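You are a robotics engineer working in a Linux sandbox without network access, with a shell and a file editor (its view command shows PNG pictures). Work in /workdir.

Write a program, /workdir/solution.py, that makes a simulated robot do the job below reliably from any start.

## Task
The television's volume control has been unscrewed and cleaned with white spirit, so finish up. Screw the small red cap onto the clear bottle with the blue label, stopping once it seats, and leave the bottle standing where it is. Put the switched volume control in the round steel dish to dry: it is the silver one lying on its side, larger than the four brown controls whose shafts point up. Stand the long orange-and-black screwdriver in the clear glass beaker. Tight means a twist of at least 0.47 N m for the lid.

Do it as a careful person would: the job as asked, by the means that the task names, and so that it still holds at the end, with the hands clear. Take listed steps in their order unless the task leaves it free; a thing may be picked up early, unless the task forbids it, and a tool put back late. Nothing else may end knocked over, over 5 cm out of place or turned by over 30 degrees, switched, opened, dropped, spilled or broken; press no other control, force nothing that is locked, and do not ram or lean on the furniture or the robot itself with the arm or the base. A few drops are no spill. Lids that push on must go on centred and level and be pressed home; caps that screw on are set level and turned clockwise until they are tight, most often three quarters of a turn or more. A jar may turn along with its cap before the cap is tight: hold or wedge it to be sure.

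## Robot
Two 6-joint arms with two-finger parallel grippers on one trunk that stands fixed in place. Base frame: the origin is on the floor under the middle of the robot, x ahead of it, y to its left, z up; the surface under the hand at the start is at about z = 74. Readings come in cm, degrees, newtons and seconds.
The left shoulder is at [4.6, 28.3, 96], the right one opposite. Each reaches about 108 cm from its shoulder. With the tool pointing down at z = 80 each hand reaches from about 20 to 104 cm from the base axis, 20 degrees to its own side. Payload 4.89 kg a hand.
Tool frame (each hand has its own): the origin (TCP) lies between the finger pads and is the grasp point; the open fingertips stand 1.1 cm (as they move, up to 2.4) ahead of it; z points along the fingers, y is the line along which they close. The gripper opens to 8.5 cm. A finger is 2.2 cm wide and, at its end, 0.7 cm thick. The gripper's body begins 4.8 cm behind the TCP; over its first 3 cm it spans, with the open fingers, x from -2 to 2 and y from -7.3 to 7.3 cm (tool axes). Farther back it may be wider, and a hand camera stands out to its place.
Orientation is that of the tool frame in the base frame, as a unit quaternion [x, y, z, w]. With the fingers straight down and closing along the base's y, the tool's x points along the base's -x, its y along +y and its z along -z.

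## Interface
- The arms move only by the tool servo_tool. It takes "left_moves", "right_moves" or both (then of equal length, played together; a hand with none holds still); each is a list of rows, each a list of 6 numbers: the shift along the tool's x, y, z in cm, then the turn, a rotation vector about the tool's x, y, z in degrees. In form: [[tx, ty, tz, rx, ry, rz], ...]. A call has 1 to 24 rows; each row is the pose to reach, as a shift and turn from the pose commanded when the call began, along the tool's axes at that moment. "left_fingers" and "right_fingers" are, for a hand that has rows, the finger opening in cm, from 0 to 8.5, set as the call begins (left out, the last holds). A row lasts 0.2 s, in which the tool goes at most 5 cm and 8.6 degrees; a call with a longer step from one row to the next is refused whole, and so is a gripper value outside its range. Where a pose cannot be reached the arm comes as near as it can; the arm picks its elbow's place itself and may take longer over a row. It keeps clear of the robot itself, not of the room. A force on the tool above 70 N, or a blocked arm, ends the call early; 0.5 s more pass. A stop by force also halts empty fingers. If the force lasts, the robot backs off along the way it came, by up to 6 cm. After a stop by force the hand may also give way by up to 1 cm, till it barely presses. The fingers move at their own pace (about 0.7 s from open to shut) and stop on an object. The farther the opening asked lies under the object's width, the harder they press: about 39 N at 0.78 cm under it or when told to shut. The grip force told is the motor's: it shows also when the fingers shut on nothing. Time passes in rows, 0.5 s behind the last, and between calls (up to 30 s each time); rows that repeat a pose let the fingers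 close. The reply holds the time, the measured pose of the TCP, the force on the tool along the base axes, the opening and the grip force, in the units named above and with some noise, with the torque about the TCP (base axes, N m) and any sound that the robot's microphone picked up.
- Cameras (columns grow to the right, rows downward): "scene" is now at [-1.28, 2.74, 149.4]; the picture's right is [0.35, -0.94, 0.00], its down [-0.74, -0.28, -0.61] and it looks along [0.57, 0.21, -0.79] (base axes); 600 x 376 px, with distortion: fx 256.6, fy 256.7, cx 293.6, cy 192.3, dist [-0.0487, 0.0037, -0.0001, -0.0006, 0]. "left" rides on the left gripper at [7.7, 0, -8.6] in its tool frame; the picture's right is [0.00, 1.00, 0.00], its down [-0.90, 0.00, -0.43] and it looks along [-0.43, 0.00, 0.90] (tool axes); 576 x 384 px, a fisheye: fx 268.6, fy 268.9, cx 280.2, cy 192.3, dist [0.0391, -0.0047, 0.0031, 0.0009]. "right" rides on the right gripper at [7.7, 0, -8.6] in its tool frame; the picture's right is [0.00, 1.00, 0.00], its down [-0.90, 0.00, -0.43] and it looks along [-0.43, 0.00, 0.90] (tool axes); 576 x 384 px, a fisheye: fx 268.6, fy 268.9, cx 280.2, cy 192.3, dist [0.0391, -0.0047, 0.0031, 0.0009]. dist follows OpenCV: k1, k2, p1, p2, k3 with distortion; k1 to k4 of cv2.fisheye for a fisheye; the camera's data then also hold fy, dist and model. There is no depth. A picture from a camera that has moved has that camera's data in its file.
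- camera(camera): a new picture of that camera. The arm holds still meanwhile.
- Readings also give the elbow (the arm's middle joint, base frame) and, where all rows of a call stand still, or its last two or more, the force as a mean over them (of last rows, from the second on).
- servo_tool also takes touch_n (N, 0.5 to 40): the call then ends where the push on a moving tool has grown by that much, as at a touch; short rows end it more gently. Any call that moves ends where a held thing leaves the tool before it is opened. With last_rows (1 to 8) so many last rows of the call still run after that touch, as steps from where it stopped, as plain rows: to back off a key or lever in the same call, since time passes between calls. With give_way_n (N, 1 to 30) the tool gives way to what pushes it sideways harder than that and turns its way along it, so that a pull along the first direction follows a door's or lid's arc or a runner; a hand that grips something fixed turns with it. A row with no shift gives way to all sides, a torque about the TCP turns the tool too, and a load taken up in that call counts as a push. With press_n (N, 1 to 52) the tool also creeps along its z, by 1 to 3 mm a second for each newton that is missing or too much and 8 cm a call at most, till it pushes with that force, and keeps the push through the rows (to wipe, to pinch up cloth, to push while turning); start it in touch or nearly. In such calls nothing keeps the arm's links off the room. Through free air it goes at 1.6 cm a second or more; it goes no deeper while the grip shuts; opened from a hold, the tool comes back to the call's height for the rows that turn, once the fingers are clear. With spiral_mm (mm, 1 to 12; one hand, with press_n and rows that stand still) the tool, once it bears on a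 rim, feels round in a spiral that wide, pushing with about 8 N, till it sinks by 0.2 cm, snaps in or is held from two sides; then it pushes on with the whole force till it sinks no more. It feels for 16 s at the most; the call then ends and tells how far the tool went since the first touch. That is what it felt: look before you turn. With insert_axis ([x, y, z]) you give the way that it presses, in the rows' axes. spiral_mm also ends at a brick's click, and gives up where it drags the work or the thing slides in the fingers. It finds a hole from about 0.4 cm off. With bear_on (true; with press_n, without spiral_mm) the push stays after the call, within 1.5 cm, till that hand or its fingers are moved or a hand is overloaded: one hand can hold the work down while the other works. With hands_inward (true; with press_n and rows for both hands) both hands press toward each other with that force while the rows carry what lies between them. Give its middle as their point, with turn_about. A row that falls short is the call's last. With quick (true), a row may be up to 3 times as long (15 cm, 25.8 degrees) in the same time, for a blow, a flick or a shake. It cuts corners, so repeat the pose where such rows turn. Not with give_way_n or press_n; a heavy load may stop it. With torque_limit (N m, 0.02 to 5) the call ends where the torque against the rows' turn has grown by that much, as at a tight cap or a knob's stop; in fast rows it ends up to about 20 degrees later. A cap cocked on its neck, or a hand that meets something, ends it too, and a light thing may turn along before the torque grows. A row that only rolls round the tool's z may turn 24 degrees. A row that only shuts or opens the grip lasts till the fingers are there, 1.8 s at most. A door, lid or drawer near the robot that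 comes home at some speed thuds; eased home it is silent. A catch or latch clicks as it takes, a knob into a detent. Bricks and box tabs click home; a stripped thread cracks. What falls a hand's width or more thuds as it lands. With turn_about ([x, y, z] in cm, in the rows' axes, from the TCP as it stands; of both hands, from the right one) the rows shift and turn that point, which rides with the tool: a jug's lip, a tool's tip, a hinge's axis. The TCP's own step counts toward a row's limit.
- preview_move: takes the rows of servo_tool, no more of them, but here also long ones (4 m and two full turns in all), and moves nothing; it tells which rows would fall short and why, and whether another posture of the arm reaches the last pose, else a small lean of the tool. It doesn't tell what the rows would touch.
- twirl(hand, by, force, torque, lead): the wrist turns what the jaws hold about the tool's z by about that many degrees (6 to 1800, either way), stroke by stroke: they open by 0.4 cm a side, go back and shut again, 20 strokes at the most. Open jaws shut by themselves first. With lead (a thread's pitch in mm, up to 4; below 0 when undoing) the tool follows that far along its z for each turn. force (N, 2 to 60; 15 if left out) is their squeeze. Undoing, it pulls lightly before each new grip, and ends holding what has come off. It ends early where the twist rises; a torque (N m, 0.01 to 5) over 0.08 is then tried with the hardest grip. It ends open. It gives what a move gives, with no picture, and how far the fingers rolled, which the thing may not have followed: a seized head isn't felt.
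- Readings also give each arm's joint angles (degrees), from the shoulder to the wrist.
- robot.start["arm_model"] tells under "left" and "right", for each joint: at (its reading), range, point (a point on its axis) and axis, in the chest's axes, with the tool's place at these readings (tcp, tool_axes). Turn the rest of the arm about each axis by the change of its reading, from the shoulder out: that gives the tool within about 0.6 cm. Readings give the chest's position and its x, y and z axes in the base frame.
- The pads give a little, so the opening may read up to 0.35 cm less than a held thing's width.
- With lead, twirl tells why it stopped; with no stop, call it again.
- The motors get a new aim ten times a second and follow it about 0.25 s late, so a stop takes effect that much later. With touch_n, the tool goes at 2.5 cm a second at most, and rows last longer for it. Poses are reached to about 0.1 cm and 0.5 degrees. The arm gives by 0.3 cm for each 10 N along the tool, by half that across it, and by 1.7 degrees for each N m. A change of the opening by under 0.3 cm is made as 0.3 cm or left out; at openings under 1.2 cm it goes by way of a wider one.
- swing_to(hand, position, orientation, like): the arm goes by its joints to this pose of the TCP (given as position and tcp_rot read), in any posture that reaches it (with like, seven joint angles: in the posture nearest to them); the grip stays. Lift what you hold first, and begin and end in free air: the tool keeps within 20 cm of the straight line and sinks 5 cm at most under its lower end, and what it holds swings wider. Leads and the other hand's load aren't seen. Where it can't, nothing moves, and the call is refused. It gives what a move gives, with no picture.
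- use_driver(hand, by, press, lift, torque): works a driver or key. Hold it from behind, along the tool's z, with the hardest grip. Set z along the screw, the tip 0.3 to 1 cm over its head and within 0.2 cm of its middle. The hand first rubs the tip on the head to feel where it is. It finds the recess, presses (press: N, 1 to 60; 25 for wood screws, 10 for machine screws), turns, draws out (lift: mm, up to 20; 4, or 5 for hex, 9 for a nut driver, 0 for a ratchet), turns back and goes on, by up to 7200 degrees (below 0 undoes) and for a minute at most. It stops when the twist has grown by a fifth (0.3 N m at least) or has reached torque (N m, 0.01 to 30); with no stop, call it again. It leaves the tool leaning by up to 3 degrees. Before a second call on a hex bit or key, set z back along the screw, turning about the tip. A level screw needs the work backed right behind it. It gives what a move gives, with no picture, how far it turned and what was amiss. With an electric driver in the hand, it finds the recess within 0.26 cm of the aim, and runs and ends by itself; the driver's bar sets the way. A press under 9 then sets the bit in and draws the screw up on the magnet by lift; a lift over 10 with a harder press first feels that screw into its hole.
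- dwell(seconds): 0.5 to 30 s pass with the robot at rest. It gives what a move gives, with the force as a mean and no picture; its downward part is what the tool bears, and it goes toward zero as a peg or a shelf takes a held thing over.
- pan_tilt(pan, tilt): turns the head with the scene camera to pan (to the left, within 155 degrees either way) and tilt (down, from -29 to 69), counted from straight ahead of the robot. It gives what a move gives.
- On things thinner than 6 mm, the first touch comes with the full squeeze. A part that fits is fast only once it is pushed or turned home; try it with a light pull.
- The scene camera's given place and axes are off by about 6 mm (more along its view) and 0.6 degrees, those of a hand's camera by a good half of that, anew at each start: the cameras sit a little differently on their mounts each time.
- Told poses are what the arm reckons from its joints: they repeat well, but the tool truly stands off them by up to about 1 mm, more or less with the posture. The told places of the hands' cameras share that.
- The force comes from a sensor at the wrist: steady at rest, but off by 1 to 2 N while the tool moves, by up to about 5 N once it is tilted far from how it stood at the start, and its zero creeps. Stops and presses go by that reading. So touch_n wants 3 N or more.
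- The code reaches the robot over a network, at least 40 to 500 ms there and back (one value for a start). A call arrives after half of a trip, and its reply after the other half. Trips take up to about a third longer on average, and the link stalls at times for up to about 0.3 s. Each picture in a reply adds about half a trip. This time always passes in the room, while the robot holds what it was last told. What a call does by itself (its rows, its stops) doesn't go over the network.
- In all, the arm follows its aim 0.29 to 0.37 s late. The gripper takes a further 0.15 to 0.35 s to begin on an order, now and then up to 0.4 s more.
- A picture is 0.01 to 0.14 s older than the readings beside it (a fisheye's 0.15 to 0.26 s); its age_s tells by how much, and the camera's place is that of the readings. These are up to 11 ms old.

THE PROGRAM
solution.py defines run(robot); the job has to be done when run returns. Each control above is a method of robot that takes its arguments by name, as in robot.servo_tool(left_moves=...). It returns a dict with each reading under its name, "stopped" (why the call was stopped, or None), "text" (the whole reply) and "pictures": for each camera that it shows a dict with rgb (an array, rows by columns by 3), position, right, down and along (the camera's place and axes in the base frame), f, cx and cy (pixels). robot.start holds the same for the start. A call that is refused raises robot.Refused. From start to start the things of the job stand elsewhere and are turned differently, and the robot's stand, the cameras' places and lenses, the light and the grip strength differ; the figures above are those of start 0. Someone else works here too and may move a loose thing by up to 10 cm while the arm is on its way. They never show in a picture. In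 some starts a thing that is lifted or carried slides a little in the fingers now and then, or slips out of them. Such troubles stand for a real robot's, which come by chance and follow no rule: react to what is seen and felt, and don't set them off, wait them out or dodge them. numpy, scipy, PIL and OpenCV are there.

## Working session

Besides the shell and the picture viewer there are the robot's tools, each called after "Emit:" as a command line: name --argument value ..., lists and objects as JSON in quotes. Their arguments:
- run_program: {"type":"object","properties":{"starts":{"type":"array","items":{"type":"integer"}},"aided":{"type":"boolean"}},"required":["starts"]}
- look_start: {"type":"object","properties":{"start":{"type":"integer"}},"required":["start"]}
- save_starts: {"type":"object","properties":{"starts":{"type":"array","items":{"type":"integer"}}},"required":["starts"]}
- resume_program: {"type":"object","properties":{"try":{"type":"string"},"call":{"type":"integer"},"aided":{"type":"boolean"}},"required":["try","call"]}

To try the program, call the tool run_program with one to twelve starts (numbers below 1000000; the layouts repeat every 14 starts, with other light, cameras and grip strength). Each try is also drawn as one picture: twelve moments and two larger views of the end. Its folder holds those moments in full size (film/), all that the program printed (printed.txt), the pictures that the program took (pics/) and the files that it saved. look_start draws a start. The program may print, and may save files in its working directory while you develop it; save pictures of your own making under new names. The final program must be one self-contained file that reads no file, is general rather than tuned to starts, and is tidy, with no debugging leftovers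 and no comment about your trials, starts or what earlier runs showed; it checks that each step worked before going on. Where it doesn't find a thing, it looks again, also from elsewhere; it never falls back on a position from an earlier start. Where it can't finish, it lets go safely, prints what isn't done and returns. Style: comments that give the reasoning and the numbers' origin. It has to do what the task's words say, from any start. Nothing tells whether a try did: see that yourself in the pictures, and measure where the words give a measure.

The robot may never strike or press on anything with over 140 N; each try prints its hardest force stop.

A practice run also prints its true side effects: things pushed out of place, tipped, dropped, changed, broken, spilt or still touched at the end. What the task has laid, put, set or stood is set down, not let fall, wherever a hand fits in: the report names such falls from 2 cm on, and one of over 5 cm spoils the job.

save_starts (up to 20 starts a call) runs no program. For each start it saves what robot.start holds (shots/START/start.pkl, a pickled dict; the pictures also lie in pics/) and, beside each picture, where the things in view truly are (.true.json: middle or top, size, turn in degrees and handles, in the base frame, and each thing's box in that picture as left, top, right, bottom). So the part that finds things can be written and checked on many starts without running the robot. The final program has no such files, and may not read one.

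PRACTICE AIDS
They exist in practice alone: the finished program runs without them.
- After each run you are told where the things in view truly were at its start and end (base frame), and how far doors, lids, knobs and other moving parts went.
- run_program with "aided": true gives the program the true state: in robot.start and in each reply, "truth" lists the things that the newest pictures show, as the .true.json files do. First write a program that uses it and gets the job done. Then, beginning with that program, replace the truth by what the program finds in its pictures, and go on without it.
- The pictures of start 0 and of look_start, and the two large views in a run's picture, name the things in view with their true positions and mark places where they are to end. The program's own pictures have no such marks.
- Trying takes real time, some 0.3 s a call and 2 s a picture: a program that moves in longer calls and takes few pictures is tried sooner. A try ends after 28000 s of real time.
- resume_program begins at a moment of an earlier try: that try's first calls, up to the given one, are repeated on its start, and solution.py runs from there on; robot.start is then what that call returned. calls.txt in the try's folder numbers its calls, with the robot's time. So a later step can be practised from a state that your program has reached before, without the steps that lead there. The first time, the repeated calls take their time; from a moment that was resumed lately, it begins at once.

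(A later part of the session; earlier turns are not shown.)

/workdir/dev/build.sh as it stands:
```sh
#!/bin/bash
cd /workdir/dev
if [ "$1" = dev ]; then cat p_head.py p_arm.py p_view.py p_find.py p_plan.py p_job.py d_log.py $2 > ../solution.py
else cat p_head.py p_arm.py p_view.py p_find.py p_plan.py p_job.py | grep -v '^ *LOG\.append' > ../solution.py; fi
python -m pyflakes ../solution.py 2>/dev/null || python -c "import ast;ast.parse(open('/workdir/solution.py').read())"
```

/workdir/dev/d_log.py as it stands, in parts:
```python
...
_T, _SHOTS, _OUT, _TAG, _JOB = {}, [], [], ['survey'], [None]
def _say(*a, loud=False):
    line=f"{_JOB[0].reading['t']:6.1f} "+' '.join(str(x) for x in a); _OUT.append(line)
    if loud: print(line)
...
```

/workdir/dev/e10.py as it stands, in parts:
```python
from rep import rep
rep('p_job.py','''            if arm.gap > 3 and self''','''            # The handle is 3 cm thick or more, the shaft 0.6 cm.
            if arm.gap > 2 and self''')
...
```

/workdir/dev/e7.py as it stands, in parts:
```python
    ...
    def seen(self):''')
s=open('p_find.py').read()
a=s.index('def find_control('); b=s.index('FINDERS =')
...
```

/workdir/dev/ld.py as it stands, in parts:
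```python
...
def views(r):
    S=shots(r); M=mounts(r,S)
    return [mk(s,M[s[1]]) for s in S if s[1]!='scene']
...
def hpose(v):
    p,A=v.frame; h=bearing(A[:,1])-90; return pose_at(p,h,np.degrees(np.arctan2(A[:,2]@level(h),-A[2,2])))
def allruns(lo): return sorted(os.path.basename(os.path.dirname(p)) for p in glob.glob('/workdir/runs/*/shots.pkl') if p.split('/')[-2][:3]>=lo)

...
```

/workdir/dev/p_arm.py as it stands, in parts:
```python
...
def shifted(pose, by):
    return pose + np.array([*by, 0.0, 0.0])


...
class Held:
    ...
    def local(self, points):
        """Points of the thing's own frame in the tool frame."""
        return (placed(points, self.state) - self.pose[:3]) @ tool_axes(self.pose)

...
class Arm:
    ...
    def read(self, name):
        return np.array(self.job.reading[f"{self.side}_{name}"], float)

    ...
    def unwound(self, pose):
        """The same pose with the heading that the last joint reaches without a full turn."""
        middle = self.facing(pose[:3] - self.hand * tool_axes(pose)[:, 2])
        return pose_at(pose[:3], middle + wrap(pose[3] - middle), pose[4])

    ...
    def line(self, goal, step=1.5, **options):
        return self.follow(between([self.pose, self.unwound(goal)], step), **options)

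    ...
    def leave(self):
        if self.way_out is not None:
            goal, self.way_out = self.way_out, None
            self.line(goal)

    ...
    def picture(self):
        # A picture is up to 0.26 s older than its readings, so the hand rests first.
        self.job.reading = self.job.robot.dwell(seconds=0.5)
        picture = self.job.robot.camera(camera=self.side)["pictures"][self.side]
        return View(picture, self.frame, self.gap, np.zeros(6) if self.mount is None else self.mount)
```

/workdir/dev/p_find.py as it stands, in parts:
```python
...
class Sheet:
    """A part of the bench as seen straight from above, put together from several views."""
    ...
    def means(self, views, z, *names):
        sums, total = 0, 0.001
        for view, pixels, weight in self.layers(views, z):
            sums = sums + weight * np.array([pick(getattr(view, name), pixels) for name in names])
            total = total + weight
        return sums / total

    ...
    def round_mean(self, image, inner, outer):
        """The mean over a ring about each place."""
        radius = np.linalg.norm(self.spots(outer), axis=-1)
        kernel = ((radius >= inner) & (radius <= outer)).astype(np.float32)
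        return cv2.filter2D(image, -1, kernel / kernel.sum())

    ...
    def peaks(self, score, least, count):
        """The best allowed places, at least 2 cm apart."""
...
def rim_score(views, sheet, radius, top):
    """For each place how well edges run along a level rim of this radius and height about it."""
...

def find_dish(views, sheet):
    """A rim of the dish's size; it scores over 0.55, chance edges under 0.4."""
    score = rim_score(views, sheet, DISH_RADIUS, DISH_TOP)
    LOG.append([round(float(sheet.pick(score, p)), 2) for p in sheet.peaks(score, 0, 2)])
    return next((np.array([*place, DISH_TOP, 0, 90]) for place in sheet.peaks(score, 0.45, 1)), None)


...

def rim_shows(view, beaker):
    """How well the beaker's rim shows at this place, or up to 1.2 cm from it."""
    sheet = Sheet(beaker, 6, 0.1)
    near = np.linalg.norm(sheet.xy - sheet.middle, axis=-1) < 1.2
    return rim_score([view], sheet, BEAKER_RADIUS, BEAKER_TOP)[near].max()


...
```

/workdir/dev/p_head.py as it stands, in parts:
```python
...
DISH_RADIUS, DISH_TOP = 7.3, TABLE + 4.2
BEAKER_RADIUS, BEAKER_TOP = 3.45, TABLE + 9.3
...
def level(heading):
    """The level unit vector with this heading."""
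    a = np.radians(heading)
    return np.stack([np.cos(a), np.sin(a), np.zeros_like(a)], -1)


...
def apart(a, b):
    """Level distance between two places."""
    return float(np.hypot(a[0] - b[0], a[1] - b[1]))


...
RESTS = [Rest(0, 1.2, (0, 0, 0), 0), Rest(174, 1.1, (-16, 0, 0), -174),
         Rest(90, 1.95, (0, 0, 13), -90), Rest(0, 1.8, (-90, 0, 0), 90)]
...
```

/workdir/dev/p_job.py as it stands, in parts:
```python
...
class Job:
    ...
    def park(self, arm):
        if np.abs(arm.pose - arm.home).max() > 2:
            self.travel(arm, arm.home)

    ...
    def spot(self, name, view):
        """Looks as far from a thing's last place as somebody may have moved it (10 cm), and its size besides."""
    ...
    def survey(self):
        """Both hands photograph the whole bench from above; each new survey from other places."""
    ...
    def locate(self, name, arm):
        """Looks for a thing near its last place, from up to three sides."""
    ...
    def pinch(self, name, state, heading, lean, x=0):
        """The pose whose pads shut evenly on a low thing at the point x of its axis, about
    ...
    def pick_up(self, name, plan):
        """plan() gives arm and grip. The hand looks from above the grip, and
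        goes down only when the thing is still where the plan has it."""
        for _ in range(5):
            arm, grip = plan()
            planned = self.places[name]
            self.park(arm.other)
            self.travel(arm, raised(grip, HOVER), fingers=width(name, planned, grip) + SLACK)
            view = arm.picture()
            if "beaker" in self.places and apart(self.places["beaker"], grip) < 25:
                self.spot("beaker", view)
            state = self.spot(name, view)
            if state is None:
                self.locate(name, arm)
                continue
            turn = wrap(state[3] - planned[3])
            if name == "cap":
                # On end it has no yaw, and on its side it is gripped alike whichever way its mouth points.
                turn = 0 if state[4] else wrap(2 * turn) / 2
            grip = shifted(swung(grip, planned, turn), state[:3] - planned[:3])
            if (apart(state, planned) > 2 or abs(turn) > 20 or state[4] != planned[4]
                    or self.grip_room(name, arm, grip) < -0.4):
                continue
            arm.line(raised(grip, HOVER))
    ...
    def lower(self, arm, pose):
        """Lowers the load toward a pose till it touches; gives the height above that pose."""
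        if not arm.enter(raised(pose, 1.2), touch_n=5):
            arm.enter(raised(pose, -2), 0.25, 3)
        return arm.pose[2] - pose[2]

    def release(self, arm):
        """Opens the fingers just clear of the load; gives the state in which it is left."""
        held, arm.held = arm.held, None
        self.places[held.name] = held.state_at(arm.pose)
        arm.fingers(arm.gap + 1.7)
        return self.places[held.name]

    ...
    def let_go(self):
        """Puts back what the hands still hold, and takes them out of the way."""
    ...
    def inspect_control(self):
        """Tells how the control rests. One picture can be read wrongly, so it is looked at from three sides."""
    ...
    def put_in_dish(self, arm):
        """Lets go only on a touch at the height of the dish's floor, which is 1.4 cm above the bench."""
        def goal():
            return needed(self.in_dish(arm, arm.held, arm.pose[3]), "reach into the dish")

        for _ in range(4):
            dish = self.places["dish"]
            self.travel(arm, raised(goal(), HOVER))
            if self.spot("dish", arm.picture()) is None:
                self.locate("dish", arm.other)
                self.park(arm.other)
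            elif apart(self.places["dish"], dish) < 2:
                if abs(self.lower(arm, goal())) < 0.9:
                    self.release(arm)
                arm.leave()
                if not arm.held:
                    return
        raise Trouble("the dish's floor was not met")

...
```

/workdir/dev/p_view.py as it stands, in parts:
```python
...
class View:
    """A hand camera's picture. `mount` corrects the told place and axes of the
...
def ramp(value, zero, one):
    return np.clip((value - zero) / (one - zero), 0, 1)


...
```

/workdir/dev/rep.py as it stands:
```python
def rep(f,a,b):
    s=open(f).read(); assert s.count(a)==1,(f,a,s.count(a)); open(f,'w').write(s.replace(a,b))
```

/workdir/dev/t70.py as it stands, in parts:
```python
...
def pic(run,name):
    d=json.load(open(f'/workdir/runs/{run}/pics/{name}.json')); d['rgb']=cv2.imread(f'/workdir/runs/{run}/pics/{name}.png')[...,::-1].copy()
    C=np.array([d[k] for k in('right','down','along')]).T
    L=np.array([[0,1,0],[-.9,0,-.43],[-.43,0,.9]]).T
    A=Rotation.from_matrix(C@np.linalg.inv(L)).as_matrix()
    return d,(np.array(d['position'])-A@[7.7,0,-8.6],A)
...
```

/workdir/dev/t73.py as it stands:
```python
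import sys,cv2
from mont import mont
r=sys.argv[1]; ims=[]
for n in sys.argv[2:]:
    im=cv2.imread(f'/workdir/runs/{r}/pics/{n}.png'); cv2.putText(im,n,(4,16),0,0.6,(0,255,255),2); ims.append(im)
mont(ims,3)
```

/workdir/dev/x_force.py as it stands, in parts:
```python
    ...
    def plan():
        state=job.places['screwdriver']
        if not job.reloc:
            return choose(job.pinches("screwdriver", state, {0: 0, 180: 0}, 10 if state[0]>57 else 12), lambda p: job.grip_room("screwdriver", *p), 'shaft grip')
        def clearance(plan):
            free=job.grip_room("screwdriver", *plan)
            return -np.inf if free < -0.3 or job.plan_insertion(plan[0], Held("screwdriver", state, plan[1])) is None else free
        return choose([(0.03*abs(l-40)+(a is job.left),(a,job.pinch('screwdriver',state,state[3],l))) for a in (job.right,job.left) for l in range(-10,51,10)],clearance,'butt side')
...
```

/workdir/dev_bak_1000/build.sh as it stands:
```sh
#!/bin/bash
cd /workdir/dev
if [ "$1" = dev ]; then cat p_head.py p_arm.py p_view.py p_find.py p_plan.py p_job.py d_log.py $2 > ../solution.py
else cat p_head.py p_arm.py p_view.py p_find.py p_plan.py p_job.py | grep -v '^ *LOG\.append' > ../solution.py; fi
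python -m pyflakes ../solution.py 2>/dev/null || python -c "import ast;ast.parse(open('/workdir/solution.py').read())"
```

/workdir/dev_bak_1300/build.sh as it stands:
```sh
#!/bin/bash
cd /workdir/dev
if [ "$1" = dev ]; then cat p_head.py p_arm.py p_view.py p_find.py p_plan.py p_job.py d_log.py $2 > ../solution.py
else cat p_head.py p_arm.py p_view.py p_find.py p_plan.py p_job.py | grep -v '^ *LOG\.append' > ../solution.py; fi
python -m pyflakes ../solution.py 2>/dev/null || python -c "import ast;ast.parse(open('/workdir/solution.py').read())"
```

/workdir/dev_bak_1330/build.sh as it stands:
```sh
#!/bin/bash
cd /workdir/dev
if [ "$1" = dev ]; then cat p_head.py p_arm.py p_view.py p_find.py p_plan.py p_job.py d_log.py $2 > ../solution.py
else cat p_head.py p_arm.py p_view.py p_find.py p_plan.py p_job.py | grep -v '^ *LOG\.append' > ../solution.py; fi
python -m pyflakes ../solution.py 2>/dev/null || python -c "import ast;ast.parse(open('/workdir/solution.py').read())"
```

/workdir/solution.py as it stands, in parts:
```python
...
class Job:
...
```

View /workdir/pics/z.png

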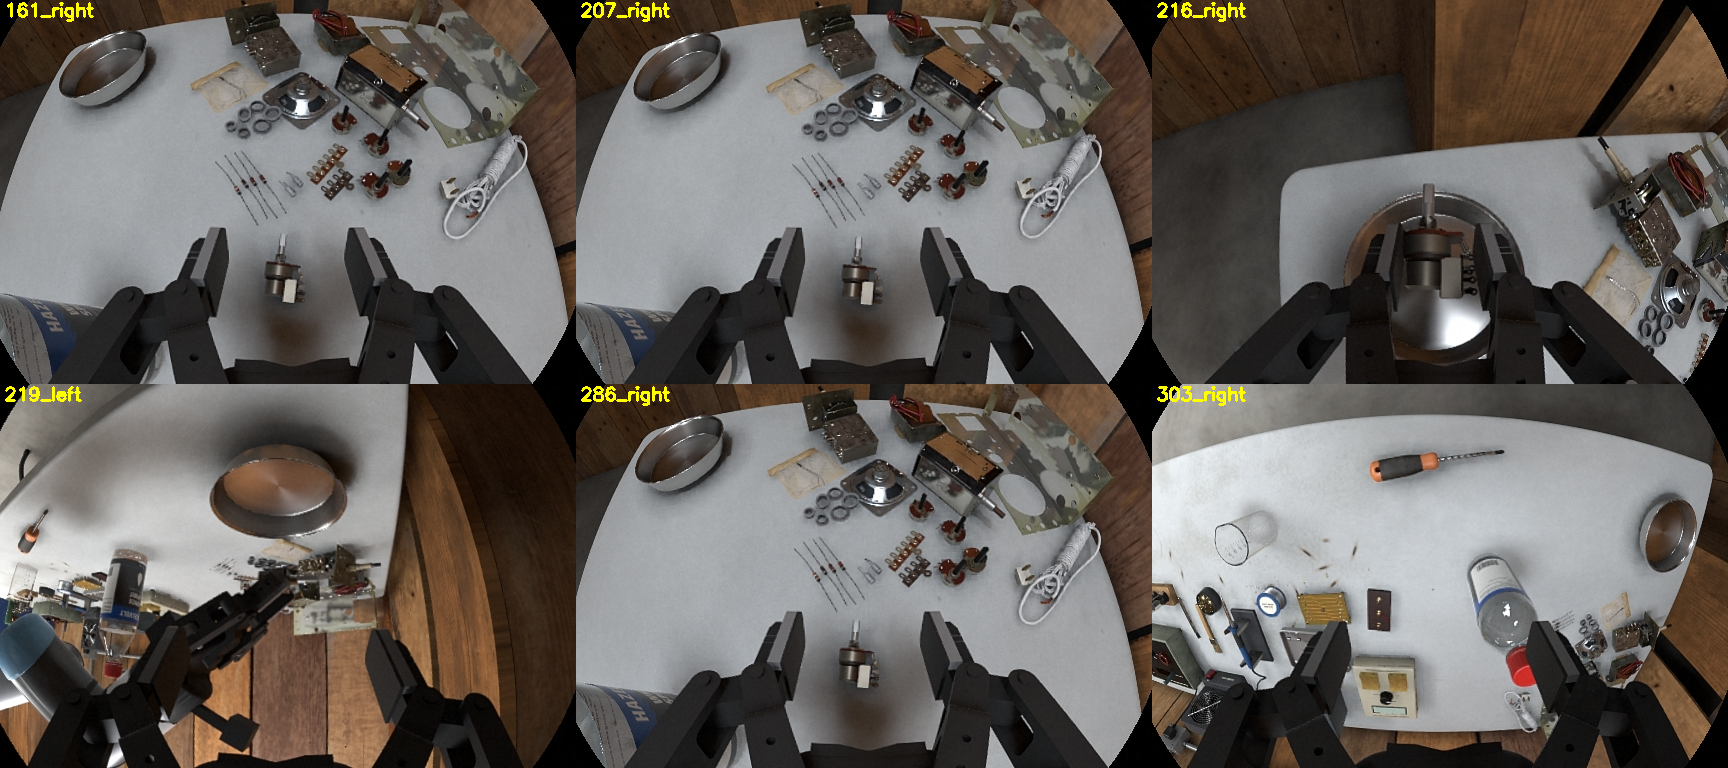

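```bash
cd /workdir/dev; cat t67.py t68.py; python t68.py | cut -c1-200; cat d_log.py
```

```text
from ld import *
V=views('036_start95')
I=[i for i,v in enumerate(V) if v.tag=='pick_up control']; print(I)
last=[v for v in V if v.tag=='survey'][-4:]
c=np.array([89,31.8,75.5])
ims=[crop(V[I[-1]],np.array([77.4,24.7,75.1]),9,320)[0]]+[crop(v,c,10,320)[0] for v in last[1:]]
mont(ims,4,rgb=True)
from ld import *
import re
rows=[]
for r in allruns('014'):
    f=f'/workdir/runs/{r}/log.txt'
    if not os.path.exists(f): continue
    L=open(f).read().split('\n'); S=None
    for i,l in enumerate(L):
        m=re.search(r'TROUBLE the (\w+) slipped',l)
        if not m: continue
        n=m.group(1); k=[j for j in range(max(0,i-8),i) if 'left the tool' in L[j] and '[' in L[j] and 'TROUBLE' not in L[j]]
        if not k: continue
        p=np.array(re.search(r'\[([^\]]*)\]',L[k[0]]).group(1).split(),float)
        pics=[int(x.group(1)) for x in (re.search(r'pic(\d+)',y) for y in L[i:]) if x]
        if len(pics)<8: continue
        S=S or shots(r); T=S[pics[7]][4].get(n)
        if T is None: continue
        c=T['handles'][0] if n=='screwdriver' else T['centre']
        rows.append((n,round(p[2]-77,1),round(apart(p,c),1),T.get('tilt'),r[4:].replace('start','')))
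for n in ('cap','control','screwdriver'):
    print(n,' '.join(f'{h}:{d}/{t}' for m,h,d,t,r in sorted(rows) if m==n))
cap 2.1:0.2/180 7.3:0.8/0 10.2:8.4/180 10.3:1.1/0 19.6:11.6/180 20.8:2.1/0 25.3:16.7/0 26.6:10.2/180 26.8:9.4/180
control 3.4:0.9/0 6.2:13.2/0 6.2:13.2/0 6.7:0.9/0 7.1:7.2/164 7.2:6.0/164 8.2:1.2/0 8.8:5.0/164 9.0:2.7/0 10.5:10.7/164 10.8:12.0/164 10.9:5.8/0 11.2:8.7/164 11.4:1.3/0 15.3:16.0/90 20.3:4.3/0 28.5:2.
screwdriver 2.5:1.2/0 2.6:0.3/0 5.2:0.3/22 5.3:0.5/0 6.8:0.4/22 7.7:0.9/22 8.4:1.7/79 10.2:4.4/157 10.3:0.9/22 10.3:2.0/0 10.3:10.0/22 13.3:37.8/173 18.5:1.5/173 18.7:9.2/22


# ================= development wrapper (not part of the final program)
import pickle, time, traceback
LOG = []
NAMES={'lid':'cap','white spirit bottle':'bottle','switched volume control':'control','steel parts dish':'dish','cross screwdriver':'screwdriver','lab beaker':'beaker'}
_T, _SHOTS, _OUT, _TAG, _JOB = {}, [], [], ['survey'], [None]
def _say(*a, loud=False):
    line=f"{_JOB[0].reading['t']:6.1f} "+' '.join(str(x) for x in a); _OUT.append(line)
    if loud: print(line)
def _flush():
    L=[x for x in LOG if not(isinstance(x,tuple) and x[0]=='best')]; LOG.clear()
    if L: _say('     ', ' '.join(str(x) for x in L))
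def _upd(r):
    for t in r.get('truth',[]):
        if t['name'] in NAMES:
            n=NAMES[t['name']]; old=_T.get(n); _T[n]=t
            if old and apart(old['centre'],t['centre'])>1 and n in _JOB[0].places: _say('TRUTH moved',n,old['centre'],t['centre'])
def _true(n):
    t=_T[n]; return np.array([*(t['handles'][0] if n=='screwdriver' else t['centre']),t['yaw'],0.])
def _err(n,s):
    if s is None: return 'NONE'
    txt=str(np.round(s,1))
    if n in _T: t=_true(n); txt+=f' err {np.round(s[:3]-t[:3],2)}'+(f' {wrap(s[3]-t[3]):.0f}' if n in('control','screwdriver') else '')
    if n=='screwdriver' and n in _T:
        d=unit(np.array(_T[n]['centre'])-_true(n)[:3]); txt+=f' truepitch {np.degrees(np.arcsin(d[2])):.1f}'
    return txt
def _wrap(cls,name,after=None,tag=False):
    f=getattr(cls,name)
    def g(self,*a,**k):
        if tag: _flush(); _TAG.append(name+(' '+a[0] if a and isinstance(a[0],str) else '')); _say('>',_TAG[-1])
        try: r=f(self,*a,**k)
        finally:
            if tag: _TAG.pop()
        if after: after(self,r,*a,**k)
        _flush(); return r
    setattr(cls,name,g)
_pic=Arm.picture
def _picture(self):
    robot=self.job.robot; cam=robot.camera; got=[]
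    class P:
        def __getattr__(s,n): return getattr(robot,n)
        def camera(s,**k): got.append(cam(**k)); return got[-1]
    self.job.robot=P()
    try: v=_pic(self)
    finally: self.job.robot=robot
    _upd(got[0]); j=self.job
    _SHOTS.append((_TAG[-1],self.side,v.picture,{k:x for k,x in j.reading.items() if k not in('pictures','truth')},dict(_T),{n:s.copy() for n,s in j.places.items()},[(a.side,a.held.name,a.held.state_at(a.pose)) for a in (j.left,j.right) if a.held]))
    _say(f'  pic{len(_SHOTS)-1}',self.side,np.round(self.pose,1)); return v
Arm.picture=_picture
_send=Arm.send
def _sendl(self,rows,fingers=None,**k):
    r=_send(self,rows,fingers,**k); rd=self.job.reading
    heard=[l for l in rd['text'].split('\n') if 'heard' in l]
    if r or heard or not np.any(rows): _say('  ',self.side,np.round(self.pose,2),'F',self.read('force'),'gap',self.gap,self.read('gripper_force'),(r or '')[:80],heard)
    return r
Arm.send=_sendl
_wrap(Job,'find',lambda j,r,n,*a:_say('  find',n,_err(n,r)))
_wrap(Job,'neck_stayed',lambda j,r,*a:_say('  neck',_err('bottle',j.places['bottle']),np.round(j.places['bottle'][:2],2)))
_wrap(Job,'refit',lambda j,r,arm,*a:_say('  refit',_err(arm.held.name,arm.held.state)))
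_wrap(Job,'single_out_control',lambda j,r,*a:_say('  control',_err('control',j.places.get('control')),'bench',j.bench.front,j.bench.left),True)
_wrap(Job,'inspect_control',lambda j,r:_say('  rest',RESTS.index(j.rest),_err('control',r),'tilt',_T.get('control',{}).get('tilt')))
for _n in ('survey','locate','pick_up','let_go','hold_bottle','set_cap','tighten','dry_control','stand_screwdriver','watch','insert','set_right','put_in_dish','inspect_control','search_control'):
    if hasattr(Job,_n): _wrap(Job,_n,None,True)
_init=Job.__init__
def _initl(self,robot): _init(self,robot); _JOB[0]=self
Job.__init__=_initl
_tinit=Trouble.__init__
def _tl(self,*a):
    _tinit(self,*a)
    if 'reach over' not in a[0]: _flush(); _say('TROUBLE',*a)
Trouble.__init__=_tl
_run=run
def run(robot):
    np.set_printoptions(suppress=True,linewidth=200); t0=time.process_time()
    try: _run(robot)
    except Exception: _OUT.append(traceback.format_exc()); print(traceback.format_exc()[-600:])
    finally:
        _flush(); _say('end cpu',round(time.process_time()-t0),'pics',len(_SHOTS),loud=True)
        open('log.txt','w').write('\n'.join(_OUT)+'\n'); pickle.dump(_SHOTS,open('shots.pkl','wb')); pickle.dump({a.side:a.mount for a in (_JOB[0].left,_JOB[0].right)},open('mount.pkl','wb'))
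```

```bash
cd /workdir/dev; cat > t74.py <<'E'
from t70 import *
for n in('216_right','223_right','231_right'):
    d,f=pic('038_start122',n); v=View(d,f,3.3); b=np.array([70.2,33.6,DISH_TOP]); sh=Sheet(b,18,0.1)
    s=rim_score([v],sh,DISH_RADIUS,DISH_TOP); dd=np.linalg.norm(sh.xy-b[:2],axis=-1)
    print(n,np.round(hpose(v),1),s[dd<1.5].max(),sh.xy[dd<1.5][s[dd<1.5].argmax()],s[dd>2].max())
R=[]
for r in allruns('022'):
    try: V=views(r)
    except Exception: continue
    for i,v in enumerate(V):
        if v.tag!='put_in_dish' or 'dish' not in v.T: continue
        b=np.array(v.T['dish']['centre']); sh=Sheet(b,18,0.2); s=rim_score([v],sh,DISH_RADIUS,DISH_TOP); dd=np.linalg.norm(sh.xy-b[:2],axis=-1)
        R.append((s[dd<1.5].max(),s[(dd>2.5)&(dd<11.5)].max(),s[dd>=11.5].max(),hpose(v)[4],v.cam=='right',int(r.split('start')[1])%14))
R=np.array(R); print(len(R)); print(R[np.argsort(R[:,0])[:8]]); print('false near',np.sort(R[:,1])[-5:],'far',np.sort(R[:,2])[-5:]); print('right arm layouts',R[R[:,4]>0][:,[3,5]].T)
E
timeout 570 python t74.py; grep -h -A3 'pick_up control' ../runs/035_start108/log.txt ../runs/034_start94/log.txt | cut -c1-160
```

```text
216_right [  70.2   32.7   88.4 -100.2  -50.2] 0.46404397390639207 [70.5 33.7] 0.28125000989321736
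223_right [  69.8   32.9   88.4 -100.2  -50.1] 0.4196365833360677 [70.5 33.7] 0.23383964050659484
231_right [  69.8   32.9   88.4 -100.2  -50.2] 0.4121028134235579 [70.5 33.7] 0.24400963968955308
53
[[  0.52   0.24   0.29 -50.01   0.     5.  ]
 [  0.55   0.32   0.28  -0.1    0.     6.  ]
 [  0.56   0.27   0.36   0.49   0.     9.  ]
 [  0.58   0.29   0.33   0.23   0.     9.  ]
 [  0.58   0.56   0.32   0.13   0.    12.  ]
 [  0.58   0.38   0.24  10.15   0.     8.  ]
 [  0.61   0.36   0.27   0.18   0.     5.  ]
 [  0.62   0.36   0.28   0.27   0.    13.  ]]
false near [0.44 0.44 0.5  0.51 0.56] far [0.34 0.36 0.39 0.4  0.43]
right arm layouts [[40.15 30.25 30.  ]
 [10.    3.    3.  ]]
 260.1 > pick_up control
 266.4   pic14 right [94.5  2.7 87.2 79.2 40.2]
 266.4   find control [94.8  3.5 75.2 78.9  0. ] err [-0.06 -0.17  0.  ] 1
 266.4       ('grip the control', 1.24) [0.43, 0.05]
--
 344.5 > pick_up control
 344.5 > inspect_control
 350.4   pic23 left [ 94.2   5.6  88.9 -14.2  11.8]
 355.9   pic24 left [ 93.1   7.8  88.6 -89.4  25.2]
--
 449.4 > pick_up control
 449.4 > inspect_control
 455.0   pic34 left [ 95.    6.8  88.8 -13.5  12. ]
 460.5   pic35 left [ 94.    9.2  88.6 -88.3  25. ]
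--
 237.3 > pick_up control
 243.9   pic14 right [ 94.7   2.4  86.8 -95.1 -49.9]
 243.9   find control [94.8  3.8 75.2 79.3  0. ] err [-0.14  0.08  0.  ] 1
 243.9       ('grip the control', 1.01) [0.17, 0.03]
--
 316.5 > pick_up control
 316.5 > inspect_control
 321.7   pic23 left [ 93.7   5.1  89.2 -65.7  25. ]
 321.7   find control [94.7  3.7 75.2 85.3  0. ] err [-0.09  0.03  0.  ] 6
--
 431.7 > pick_up control
 431.7 > inspect_control
 435.7   pic35 left [71.5 33.8 91.7  4.5 12.1]
 441.1   pic36 left [ 70.3  32.5  91.8 -95.6  12.1]
```

```bash
cd /workdir/dev; cp -r /workdir/dev /workdir/dev_bak_1630; python - <<'E'
from rep import rep
s=open('p_find.py').read()
a=s.index('def find_dish('); b=s.index('def rim_shows(')
s=s[:a]+'''def best_rim(views, sheet, score, top):
    """The state of the vessel whose rim scores best; seen from above it scores over 0.55, chance edges under 0.4."""
    if len(views) == 1:
        # In one close picture a partly hidden rim may score only 0.35 and chance edges 0.5, so the last known
        # place, the sheet's middle, is given the benefit, and none counts beyond a move of about 10 cm.
        moved = np.linalg.norm(sheet.xy - sheet.middle, axis=-1)
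        score = np.where(moved < 1.5, score + 0.17, score * (score > 0.52) * (moved < 11.5))
    return next((np.array([*place, top, 0, 90]) for place in sheet.peaks(score, 0.47, 1)), None)


def find_dish(views, sheet):
    return best_rim(views, sheet, rim_score(views, sheet, DISH_RADIUS, DISH_TOP), DISH_TOP)


def find_beaker(views, sheet):
    """Of the glass only the rim shows well."""
    score = rim_score(views, sheet, BEAKER_RADIUS, BEAKER_TOP)
    if len(views) > 1:
        # From afar, round things among the clutter score as much, but they are dark inside.
        score *= ramp(sheet.round_mean(sheet.means(views, BEAKER_TOP, "light")[0], 0, 3), 0.4, 0.85)
    return best_rim(views, sheet, score, BEAKER_TOP)


'''+s[b:]
open('p_find.py','w').write(s)
rep('p_job.py','''            if self.spot("dish", arm.picture()) is None:
                self.locate("dish", arm.other)
                self.park(arm.other)
            elif apart(''','''            # Fingers and load may hide the rim from their own camera; then the other hand looks.
            if self.spot("dish", arm.picture()) is None:
                self.locate("dish", arm.other)
                self.park(arm.other)
            if apart(''')
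rep('p_job.py','''        for _ in range(5):
            arm, grip = plan()
''','''        hidden = False
        for _ in range(5):
            arm, grip = plan()
''')
rep('p_job.py','''            state = self.spot(name, view)
            if state is None:
                self.locate(name, arm)
                continue
''','''            if self.spot(name, view) is None and not hidden:
                # If a look from elsewhere finds it unmoved, it is only hidden from above this grip.
                self.locate(name, arm)
                hidden = apart(self.places[name], planned) < 1
                continue
            state, hidden = self.places[name], False
''')
E
cat > t75.py <<'E'
from t70 import *
for n in('216_right','223_right','231_right','238_right','219_left'):
    d,f=pic('038_start122',n); v=View(d,f,3.3 if 'right' in n else 8.5)
    print(n,[None if s is None else np.round(s[:2],1).tolist() for s in (find_dish([v],Sheet(np.array([70.2,33.6])+o,18,0.1)) for o in([0,0],[4,0],[0,-6],[-7,7]))])
S=[];E_=[];M=[]
for r in allruns('030'):
    try: V=views(r)
    except Exception: continue
    if V[0].tag=='survey' and len(V)>8 and 'dish' in V[7].T:
        sh=Sheet((82,-8),(44,62),0.2); s=rim_score(V[:8],sh,DISH_RADIUS,DISH_TOP); S.append(s.max())
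    for i,v in enumerate(V):
        if v.tag not in('put_in_dish','dry_control') or 'dish' not in v.T: continue
        b=np.array(v.T['dish']['centre']); s=find_dish([v],Sheet(v.places['dish'],18,0.1)); E_.append(9 if s is None else apart(s,b))
        if v.tag=='put_in_dish':
            o=np.random.uniform(3,10)*level(np.random.uniform(0,360)); s=find_dish([v],Sheet(b+o,18,0.1)); M.append(99 if s is None else apart(s,b))
print('survey',len(S),np.sort(S)[:4],'unmoved',len(E_),np.sort(E_)[-5:],'moved',len(M),np.sort(M)[-5:])
E
timeout 570 python t75.py
```

```text
216_right [[70.5, 33.7], None, None, None]
223_right [[70.5, 33.7], None, None, None]
231_right [[70.5, 33.7], None, None, None]
238_right [[70.5, 33.7], None, None, None]
219_left [[70.4, 33.3], [70.4, 33.3], [70.4, 33.3], [70.4, 33.3]]
survey 38 [0.69 0.7  0.7  0.7 ] unmoved 65 [0.22 0.22 0.22 0.3  0.5 ] moved 33 [ 0.2   0.23 99.   99.   99.  ]
```

```bash
cd /workdir/dev; cat > x_blind.py <<'E'

_spot=Job.spot
def _blind(self,name,view):
    if (_TAG[-1].startswith('pick_up') and name!='beaker') or _TAG[-1]=='put_in_dish':
        _say('  BLIND',name); return None
    return _spot(self,name,view)
Job.spot=_blind
E
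./build.sh dev x_blind.py
```

```text
(no output)
```

Emit:
run_program --starts '[122,124,128,129]' --aided true

```text
start 122: the program ran to its end; ended at 596 s after 270 calls; force stops 0; side effects: none; picture: runs/039_start122/film.png
truly, at the start (base frame, cm): white spirit bottle middle [79.8, -2.7, 86.1], turned 171.0 degrees; switched volume control middle [94.9, 3.7, 75.2], turned 78.0 degrees; steel parts dish middle [70.2, 33.6, 76.1], turned 179.0 degrees; cross screwdriver middle [61.1, -11.6, 75.5], turned 100.0 degrees; lab beaker middle [70.8, -44.0, 78.7], turned 37.0 degrees
truly, at the end (base frame, cm): white spirit bottle middle [79.8, -2.8, 86.1], turned 171.0 degrees; switched volume control middle [70.4, 33.3, 76.6], turned 157.0 degrees; steel parts dish middle [70.2, 33.6, 76.1], turned 179.0 degrees; cross screwdriver middle [72.4, -44.4, 83.7], turned 166.0 degrees; lab beaker middle [70.8, -44.0, 78.7], turned 37.0 degrees; volume shaft middle [67.5, 34.0, 76.6], turned to 0.0 degrees (shut 0.0, open 300.0)
truly, parts that move: meter range dial turns from 0 (shut) to 180 (open) degrees: 0 at the start, 0 to 0 on the way, 0 at the end; temperature dial turns from 0 (shut) to 270 (open) degrees: 0 at the start, 0 to 0 on the way, 0 at the end; black tuning shaft turns from 0 (shut) to 270 (open) degrees: -0 at the start, -0 to -0 on the way, -0 at the end; nylon tuning sleeve turns from 0 (shut) to 300 (open) degrees: -0 at the start, -0 to -0 on the way, -0 at the end; 50K control shaft turns from 0 (shut) to 280 (open) degrees: 0 at the start, 0 to 0 on the way, 0 at the end; 250K control shaft turns from 0 (shut) to 280 (open) degrees: 0 at the start, 0 to 0 on the way, 0 at the end; volume shaft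 turns from 0 (shut) to 300 (open) degrees: 0 at the start, 0 to 0 on the way, 0 at the end; 1M control shaft turns from 0 (shut) to 280 (open) degrees: 0 at the start, 0 to 0 on the way, 0 at the end
Trouble: the control slipped out of the fingers.
 595.6 end cpu 62 pics 47

start 124: the program ran to its end; ended at 416 s after 215 calls; force stops 0; side effects: none; picture: runs/039_start124/film.png
truly, at the start (base frame, cm): white spirit bottle middle [91.4, -8.4, 86.1], turned -58.0 degrees; switched volume control middle [84.7, 4.5, 75.2], turned -27.0 degrees; steel parts dish middle [59.1, 37.2, 76.1], turned -90.0 degrees; cross screwdriver middle [72.8, -3.4, 75.5], turned 0.0 degrees; lab beaker middle [56.9, -20.0, 78.7], turned -141.0 degrees
truly, at the end (base frame, cm): white spirit bottle middle [91.4, -8.5, 86.1], turned -59.0 degrees; switched volume control middle [58.8, 37.0, 76.6], turned -27.0 degrees; steel parts dish middle [59.1, 37.2, 76.1], turned -90.0 degrees; cross screwdriver middle [58.7, -20.3, 83.9], turned -168.0 degrees; lab beaker middle [56.9, -20.0, 78.7], turned -141.0 degrees; volume shaft middle [61.7, 36.2, 76.6], turned to 0.0 degrees (shut 0.0, open 300.0)
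truly, parts that move: soldering station switch turns from 0 (shut) to 24 (open) degrees: -0 at the start, -0 to -0 on the way, -0 at the end; volume shaft turns from 0 (shut) to 300 (open) degrees: 0 at the start, 0 to 0 on the way, 0 at the end; meter range dial turns from 0 (shut) to 180 (open) degrees: 0 at the start, 0 to 0 on the way, 0 at the end; temperature dial turns from 0 (shut) to 270 (open) degrees: 0 at the start, 0 to 0 on the way, 0 at the end; black tuning shaft turns from 0 (shut) to 270 (open) degrees: -0 at the start, -0 to -0 on the way, -0 at the end; nylon tuning sleeve turns from 0 (shut) to 300 (open) degrees: -0 at the start, -0 to -0 on the way, -0 at the end; 1M control shaft turns from 0 (shut) to 280 (open) degrees: 0 at the start, 0 to 0 on the way, 0 at the end; 50K control shaft turns from 0 (shut) to 280 (open) degrees: 0 at the start, 0 to 0 on the way, 0 at the end
 415.7 end cpu 29 pics 29

start 128: the program ran to its end; ended at 391 s after 215 calls; force stops 0; side effects: none; picture: runs/039_start128/film.png
truly, at the start (base frame, cm): white spirit bottle middle [88.9, -3.3, 86.1], turned -51.0 degrees; switched volume control middle [103.2, 8.8, 75.2], turned 82.0 degrees; steel parts dish middle [56.1, 38.5, 76.1], turned -86.0 degrees; cross screwdriver middle [57.0, 7.2, 75.5], turned 152.0 degrees; lab beaker middle [73.1, 1.6, 78.7], turned -163.0 degrees
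truly, at the end (base frame, cm): white spirit bottle middle [88.8, -3.5, 86.1], turned -53.0 degrees; switched volume control middle [56.2, 39.3, 76.6], turned 94.0 degrees; steel parts dish middle [56.1, 38.5, 76.1], turned -86.0 degrees; cross screwdriver middle [74.4, 2.2, 83.6], turned -159.0 degrees; lab beaker middle [73.1, 1.6, 78.7], turned -163.0 degrees
truly, parts that move: soldering station switch turns from 0 (shut) to 24 (open) degrees: -0 at the start, -0 to -0 on the way, -0 at the end; meter range dial turns from 0 (shut) to 180 (open) degrees: 0 at the start, 0 to 0 on the way, 0 at the end; temperature dial turns from 0 (shut) to 270 (open) degrees: 0 at the start, 0 to 0 on the way, 0 at the end; nylon tuning sleeve turns from 0 (shut) to 300 (open) degrees: -0 at the start, -0 to -0 on the way, -0 at the end; 50K control shaft turns from 0 (shut) to 280 (open) degrees: 0 at the start, 0 to 0 on the way, 0 at the end; channel shaft turns from 0 (shut) to 330 (open) degrees: 0 at the start, 0 to 0 on the way, 0 at the end; 500R control shaft turns from 0 (shut) to 280 (open) degrees: 0 at the start, 0 to 0 on the way, 0 at the end; 1M control shaft turns from 0 (shut) to 280 (open) degrees: 0 at the start, 0 to 0 on the way, 0 at the end
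 390.9 end cpu 32 pics 29

start 129: the program ran to its end; ended at 385 s after 205 calls; force stops 0; side effects: none; picture: runs/039_start129/film.png
truly, at the start (base frame, cm): white spirit bottle middle [80.7, -6.5, 86.1], turned 136.0 degrees; switched volume control middle [95.4, -5.0, 75.2], turned 0.0 degrees; steel parts dish middle [59.5, 16.6, 76.1], turned -127.0 degrees; cross screwdriver middle [53.9, -15.7, 75.5], turned 42.0 degrees; lab beaker middle [66.2, -38.8, 78.7], turned 158.0 degrees
truly, at the end (base frame, cm): white spirit bottle middle [80.6, -6.7, 86.1], turned 135.0 degrees; switched volume control middle [60.5, 16.5, 76.6], turned 3.0 degrees; steel parts dish middle [59.5, 16.6, 76.1], turned -127.0 degrees; cross screwdriver middle [67.6, -39.4, 83.7], turned -179.0 degrees; lab beaker middle [66.2, -38.8, 78.7], turned 158.0 degrees
truly, parts that move: soldering station switch turns from 0 (shut) to 24 (open) degrees: -0 at the start, -0 to -0 on the way, -0 at the end; meter range dial turns from 0 (shut) to 180 (open) degrees: 0 at the start, 0 to 0 on the way, 0 at the end; temperature dial turns from 0 (shut) to 270 (open) degrees: 0 at the start, 0 to 0 on the way, 0 at the end; nylon tuning sleeve turns from 0 (shut) to 300 (open) degrees: -0 at the start, -0 to -0 on the way, -0 at the end; black tuning shaft turns from 0 (shut) to 270 (open) degrees: -0 at the start, -0 to -0 on the way, -0 at the end; 1M control shaft turns from 0 (shut) to 280 (open) degrees: 0 at the start, 0 to 0 on the way, 0 at the end; 50K control shaft turns from 0 (shut) to 280 (open) degrees: 0 at the start, 0 to 0 on the way, 0 at the end; 500R control shaft turns from 0 (shut) to 280 (open) degrees: 0 at the start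, 0 to 0 on the way, 0 at the end
 384.7 end cpu 31 pics 29
```

```bash
cd /workdir/dev; cat > t76.py <<'E'
import re,glob,collections,numpy as np,os
rows=[]
for f in sorted(glob.glob('/workdir/runs/0*/log.txt')):
    r=f.split('/')[-2]
    if r[:3]<'020': continue
    L=open(f).read().split('\n'); st=int(r.split('start')[1]); cur=None
    for i,l in enumerate(L):
        m=re.search(r'> pick_up (\w+)',l)
        if m: cur=dict(r=r,n=m.group(1),lay=st%14,slip=0,pose=None); rows.append(cur)
        m=re.search(r'(left|right) \[([^\]]*)\] F .* gap (\S+) (\S+)',l)
        if cur and m and cur['pose'] is None and float(m.group(4))>15: cur.update(pose=np.array(m.group(2).split(),float),arm=m.group(1),gap=float(m.group(3)),F=float(m.group(4)),t=float(l.split()[0]))
        if cur and re.search(r'TROUBLE the %s slipped'%cur['n'],l): cur['slip']=1
rows=[x for x in rows if x['pose'] is not None]
for n in('cap','control','screwdriver'):
    R=[x for x in rows if x['n']==n]; print(n,len(R),sum(x['slip'] for x in R))
    for key,fn in(('lay',lambda x:x['lay']),('lean',lambda x:int(round(x['pose'][4]/10))*10),('arm',lambda x:x['arm'])):
        c=collections.defaultdict(list)
        for x in R: c[fn(x)].append(x['slip'])
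        print('  ',key,' '.join(f'{k}:{sum(v)}/{len(v)}' for k,v in sorted(c.items())))
for x in rows:
    if x['n']=='control' and x['lay']==10: print(x['r'],x['arm'],x['pose'],x['gap'],x['F'],x['slip'])
E
python t76.py; for d in ../runs/03[378]_*; do s=${d##*start}; n=$(grep -c slipped $d/printed.txt); [ $n -gt 0 ] && echo -n "$s(lay $((s%14))): $(grep slipped $d/printed.txt | awk '{print $3}' | tr '\n' ' '); "; done
```

```text
cap 73 8
   lay 0:0/4 1:3/9 2:0/5 3:1/7 4:0/9 5:0/3 6:0/3 7:0/3 8:0/5 9:3/8 10:0/5 11:0/4 12:1/6 13:0/2
   lean 0:1/8 20:3/27 30:4/35 40:0/3
   arm left:1/7 right:7/66
control 96 15
   lay 0:0/4 1:0/4 2:0/5 3:3/7 4:0/4 5:1/4 6:1/8 7:0/3 8:0/5 9:1/7 10:5/10 11:3/14 12:1/19 13:0/2
   lean -50:3/5 -30:0/2 0:7/37 10:0/4 20:0/12 30:2/29 40:3/6 50:0/1
   arm left:9/84 right:6/12
screwdriver 91 13
   lay 0:2/5 1:3/7 2:0/5 3:1/5 4:0/4 5:0/3 6:0/3 7:1/4 8:0/5 9:0/5 10:0/5 11:0/4 12:5/31 13:1/5
   lean -50:0/1 -40:9/45 -30:2/18 -20:0/4 -10:2/14 0:0/3 10:0/4 40:0/2
   arm left:0/2 right:13/89
022_start52 left [ 94.86   4.68  76.51 -10.15  20.23] 5.88 42.5 0
026_start66 right [94.62  2.84 76.68 78.96 40.21] 0.0 31.3 0
034_start94 right [  94.64    2.85   76.59 -100.49  -49.77] 3.6 34.4 1
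034_start94 right [  94.51    2.88   76.58 -100.17  -50.07] 3.6 34.4 1
034_start94 left [69.73 34.41 77.98 80.92  0.  ] 3.6 34.7 0
035_start108 right [94.79  2.78 76.75 78.68 39.81] 3.59 36.4 1
035_start108 right [  92.87    4.82   76.56 -103.6   -49.85] 3.59 35.3 1
035_start108 left [ 93.94   7.53  76.77  91.   -29.9 ] 3.87 36.6 0
039_start122 right [94.49  2.96 76.72 78.16 40.09] 3.65 30.6 1
039_start122 left [101.14   3.66  76.8  -22.14  30.07] 3.6 30.4 0
85(lay 1): cap cap screwdriver ; 112(lay 0): screwdriver screwdriver ; 121(lay 9): cap control control ; 122(lay 10): control control ; 131(lay 5): screwdriver ; 
```

```bash
cd /workdir/runs; for r in 034_start94 035_start108 039_start122; do echo == $r; grep -B4 'TROUBLE the control slipped' $r/log.txt | grep -v TROUBLE | cut -c1-190; done; cd ../dev; cat >> t76.py <<'E'
print()
for x in rows:
    if x['n']=='control' and x['lay']!=10 and (x['slip'] or abs(x['pose'][4])>35 or x['arm']=='right'):
        oth=[(y['n'][:3],y['slip']) for y in rows if y['r']==x['r']]
        print(x['r'],x['arm'],np.round(x['pose']),x['gap'],x['F'],x['slip'],' '.join(f'{a}{b}' for a,b in oth))
E
python t76.py | tail -n +23
```

```text
== 034_start94
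 243.9   find control [94.8  3.8 75.2 79.3  0. ] err [-0.14  0.08  0.  ] 1
 243.9       ('grip the control', 1.01) [0.17, 0.03]
 253.1    right [  94.64    2.85   76.59 -100.49  -49.77] F [-0.3  1.   0.1] gap 3.6 34.4  []
 254.8    right [  94.56    2.84   83.71 -100.63  -49.85] F [-0.1  0.9 -0.8] gap 0.0 27.6 stopped in row 6 (right hand): the held thing left the tool; the commanded pose  []
--
 345.5    right [  94.51    2.88   76.58 -100.17  -50.07] F [-0.4  0.7 -1.2] gap 3.6 34.4  []
 347.9 > put_in_dish
 353.6    right [  70.12   32.48  105.53 -100.01  -50.25] F [ 0.2  0.  -0.5] gap 0.0 28.2 stopped in row 24 (right hand): the held thing left the tool; the commanded pose ['heard: thud']
 353.6       ('reach into the dish', 0.47)
== 035_start108
 276.5    right [94.79  2.78 76.75 78.68 39.81] F [-0.1  0.1  1.3] gap 3.59 36.4  []
 279.1 > put_in_dish
 281.3    right [89.87  8.54 97.35 79.   40.25] F [-0.4 -0.7  0.1] gap 0.0 28.7 stopped in row 7 (right hand): the held thing left the tool; the commanded pose  ['heard: thud']
 283.1       ('reach into the dish', 1.06)
--
 371.1   find control [93.1  5.7 75.2 76.4  0. ] err [0.03 0.02 0.  ] 0
 371.1       ('grip the control', 0.35) [0.05, 0.02] ('likely?', 0.65)
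 381.1    right [  92.87    4.82   76.56 -103.6   -49.85] F [-0.4 -0.5  1.3] gap 3.59 35.3  []
 383.1    right [  92.92    4.73   85.98 -103.6   -50.05] F [-0.3 -0.6  0.4] gap 0.0 11.4 stopped in row 7 (right hand): the held thing left the tool; the commanded pose  []
== 039_start122
 303.0   BLIND control
 312.3    right [94.49  2.96 76.72 78.16 40.09] F [-0.4  0.4  1.3] gap 3.65 30.6  []
 314.1    right [94.46  2.97 83.   78.03 40.08] F [-0.6  0.6  0.4] gap 0.0 16.5 stopped in row 5 (right hand): the held thing left the tool; the commanded pose  []
 315.9       ('grip the control', 1.24)

025_start48 left [ 66.   9.  77. -10.  -0.] 3.6 32.0 1 con0 con0 con1 con0 con0
026_start61 left [ 85.   0.  77. -84.  40.] 3.59 40.7 1 cap0 con1 con0 scr0
027_start11 left [86.  4. 77. 31. 30.] 3.84 35.6 1 con0 con1 con0 con0 con0 con0 con0 con0 con0
027_start11 left [ 67.   2.  76. -10.  50.] 3.71 35.6 0 con0 con1 con0 con0 con0 con0 con0 con0 con0
027_start11 right [  70.   -1.   76. -100.   -0.] 3.81 35.0 0 con0 con1 con0 con0 con0 con0 con0 con0 con0
027_start11 right [ 69.  -1.  76. -87.   0.] 3.68 35.6 0 con0 con1 con0 con0 con0 con0 con0 con0 con0
032_start59 right [96. -6. 77. 61. 30.] 3.78 42.2 0 cap0 con0 scr0
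032_start73 right [96. -6. 77. 75. 30.] 3.27 37.3 0 cap0 con0 scr1 scr0
032_start74 left [98. -0. 76. 13. 40.] 6.32 38.1 0 cap0 con0 scr0
032_start75 left [ 85.   0.  77.  96. -50.] 3.64 28.7 0 cap0 con0 scr0
032_start79 left [80. 18. 77. -1.  0.] 3.6 36.5 1 cap0 con1 con0 con0 scr0
034_start101 right [96. -6. 77. 61. 30.] 0.0 26.0 1 cap0 con1 con1 con1 con0 scr0
034_start101 left [59. 17. 78. 17.  0.] 3.64 32.7 1 cap0 con1 con1 con1 con0 scr0
034_start101 left [58. 16. 78. 18. -0.] 3.64 33.0 1 cap0 con1 con1 con1 con0 scr0
034_start102 left [98. -0. 76. 13. 40.] 4.76 33.2 0 cap0 con0 scr0
034_start95 left [ 86.   5.  76. -15.   0.] 3.6 40.4 1 cap0 con1 scr0
035_start103 left [ 85.   0.  77.  95. -50.] 3.6 29.1 0 cap0 con0 scr0
035_start96 left [ 84.   4.  77. -26.  -0.] 3.59 39.7 1 cap1 cap0 con1 con0 con0 scr1 scr1 scr1 scr1 scr0 scr0 scr0 scr0 scr0 scr0 scr1
036_start95 left [77. 25. 76. 46.  0.] 5.71 40.5 1 con1
039_start129 right [95. -6. 77. 61. 30.] 3.76 39.1 0 cap0 con0 scr0
```

```bash
cd /workdir/dev; cat > x_grip.py <<'E'

def _run(robot):
    job=Job(robot); job.done|={'cap'}; job.survey(); res=[]
    plans=[(job.right,180,-50),(job.right,0,40)]*4
    for arm,turn,lean in plans:
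        def plan():
            state=job.inspect_control() if job.rest is not RESTS[0] else job.places['control']
            return arm,arm.unwound(job.pinch('control',state,state[3]+turn,lean))
        try:
            job.handled=False
            job.pick_up('control',plan); g=arm.gap
            def rel():
                arm.picture(); p,A=arm.frame; return (np.array(_T['control']['centre'])-p)@A
            a=rel(); top=arm.pose
            arm.line(shifted(top,(-4,6,0)),2.5); arm.line(top,2.5); b=rel()
            res.append(f'{lean}: gap {g:.2f} rel {np.round(a,2)} -> {np.round(b,2)} want {np.round(arm.held.local([0,0,0]),2)} tilt {_T["control"].get("tilt")}')
            job.lower(arm,arm.held.source); job.release(arm); arm.leave()
        except Trouble as e:
            res.append(f'{lean}: {e}'); job.let_go(); job.in_doubt=True; job.survey()
            if 'control' not in job.places or _T['control'].get('tilt',0)>20 or apart(job.places['control'],(94.9,3.7))>4: break
    print('\n'.join(res))
E
./build.sh dev x_grip.py
```

```text
(no output)
```

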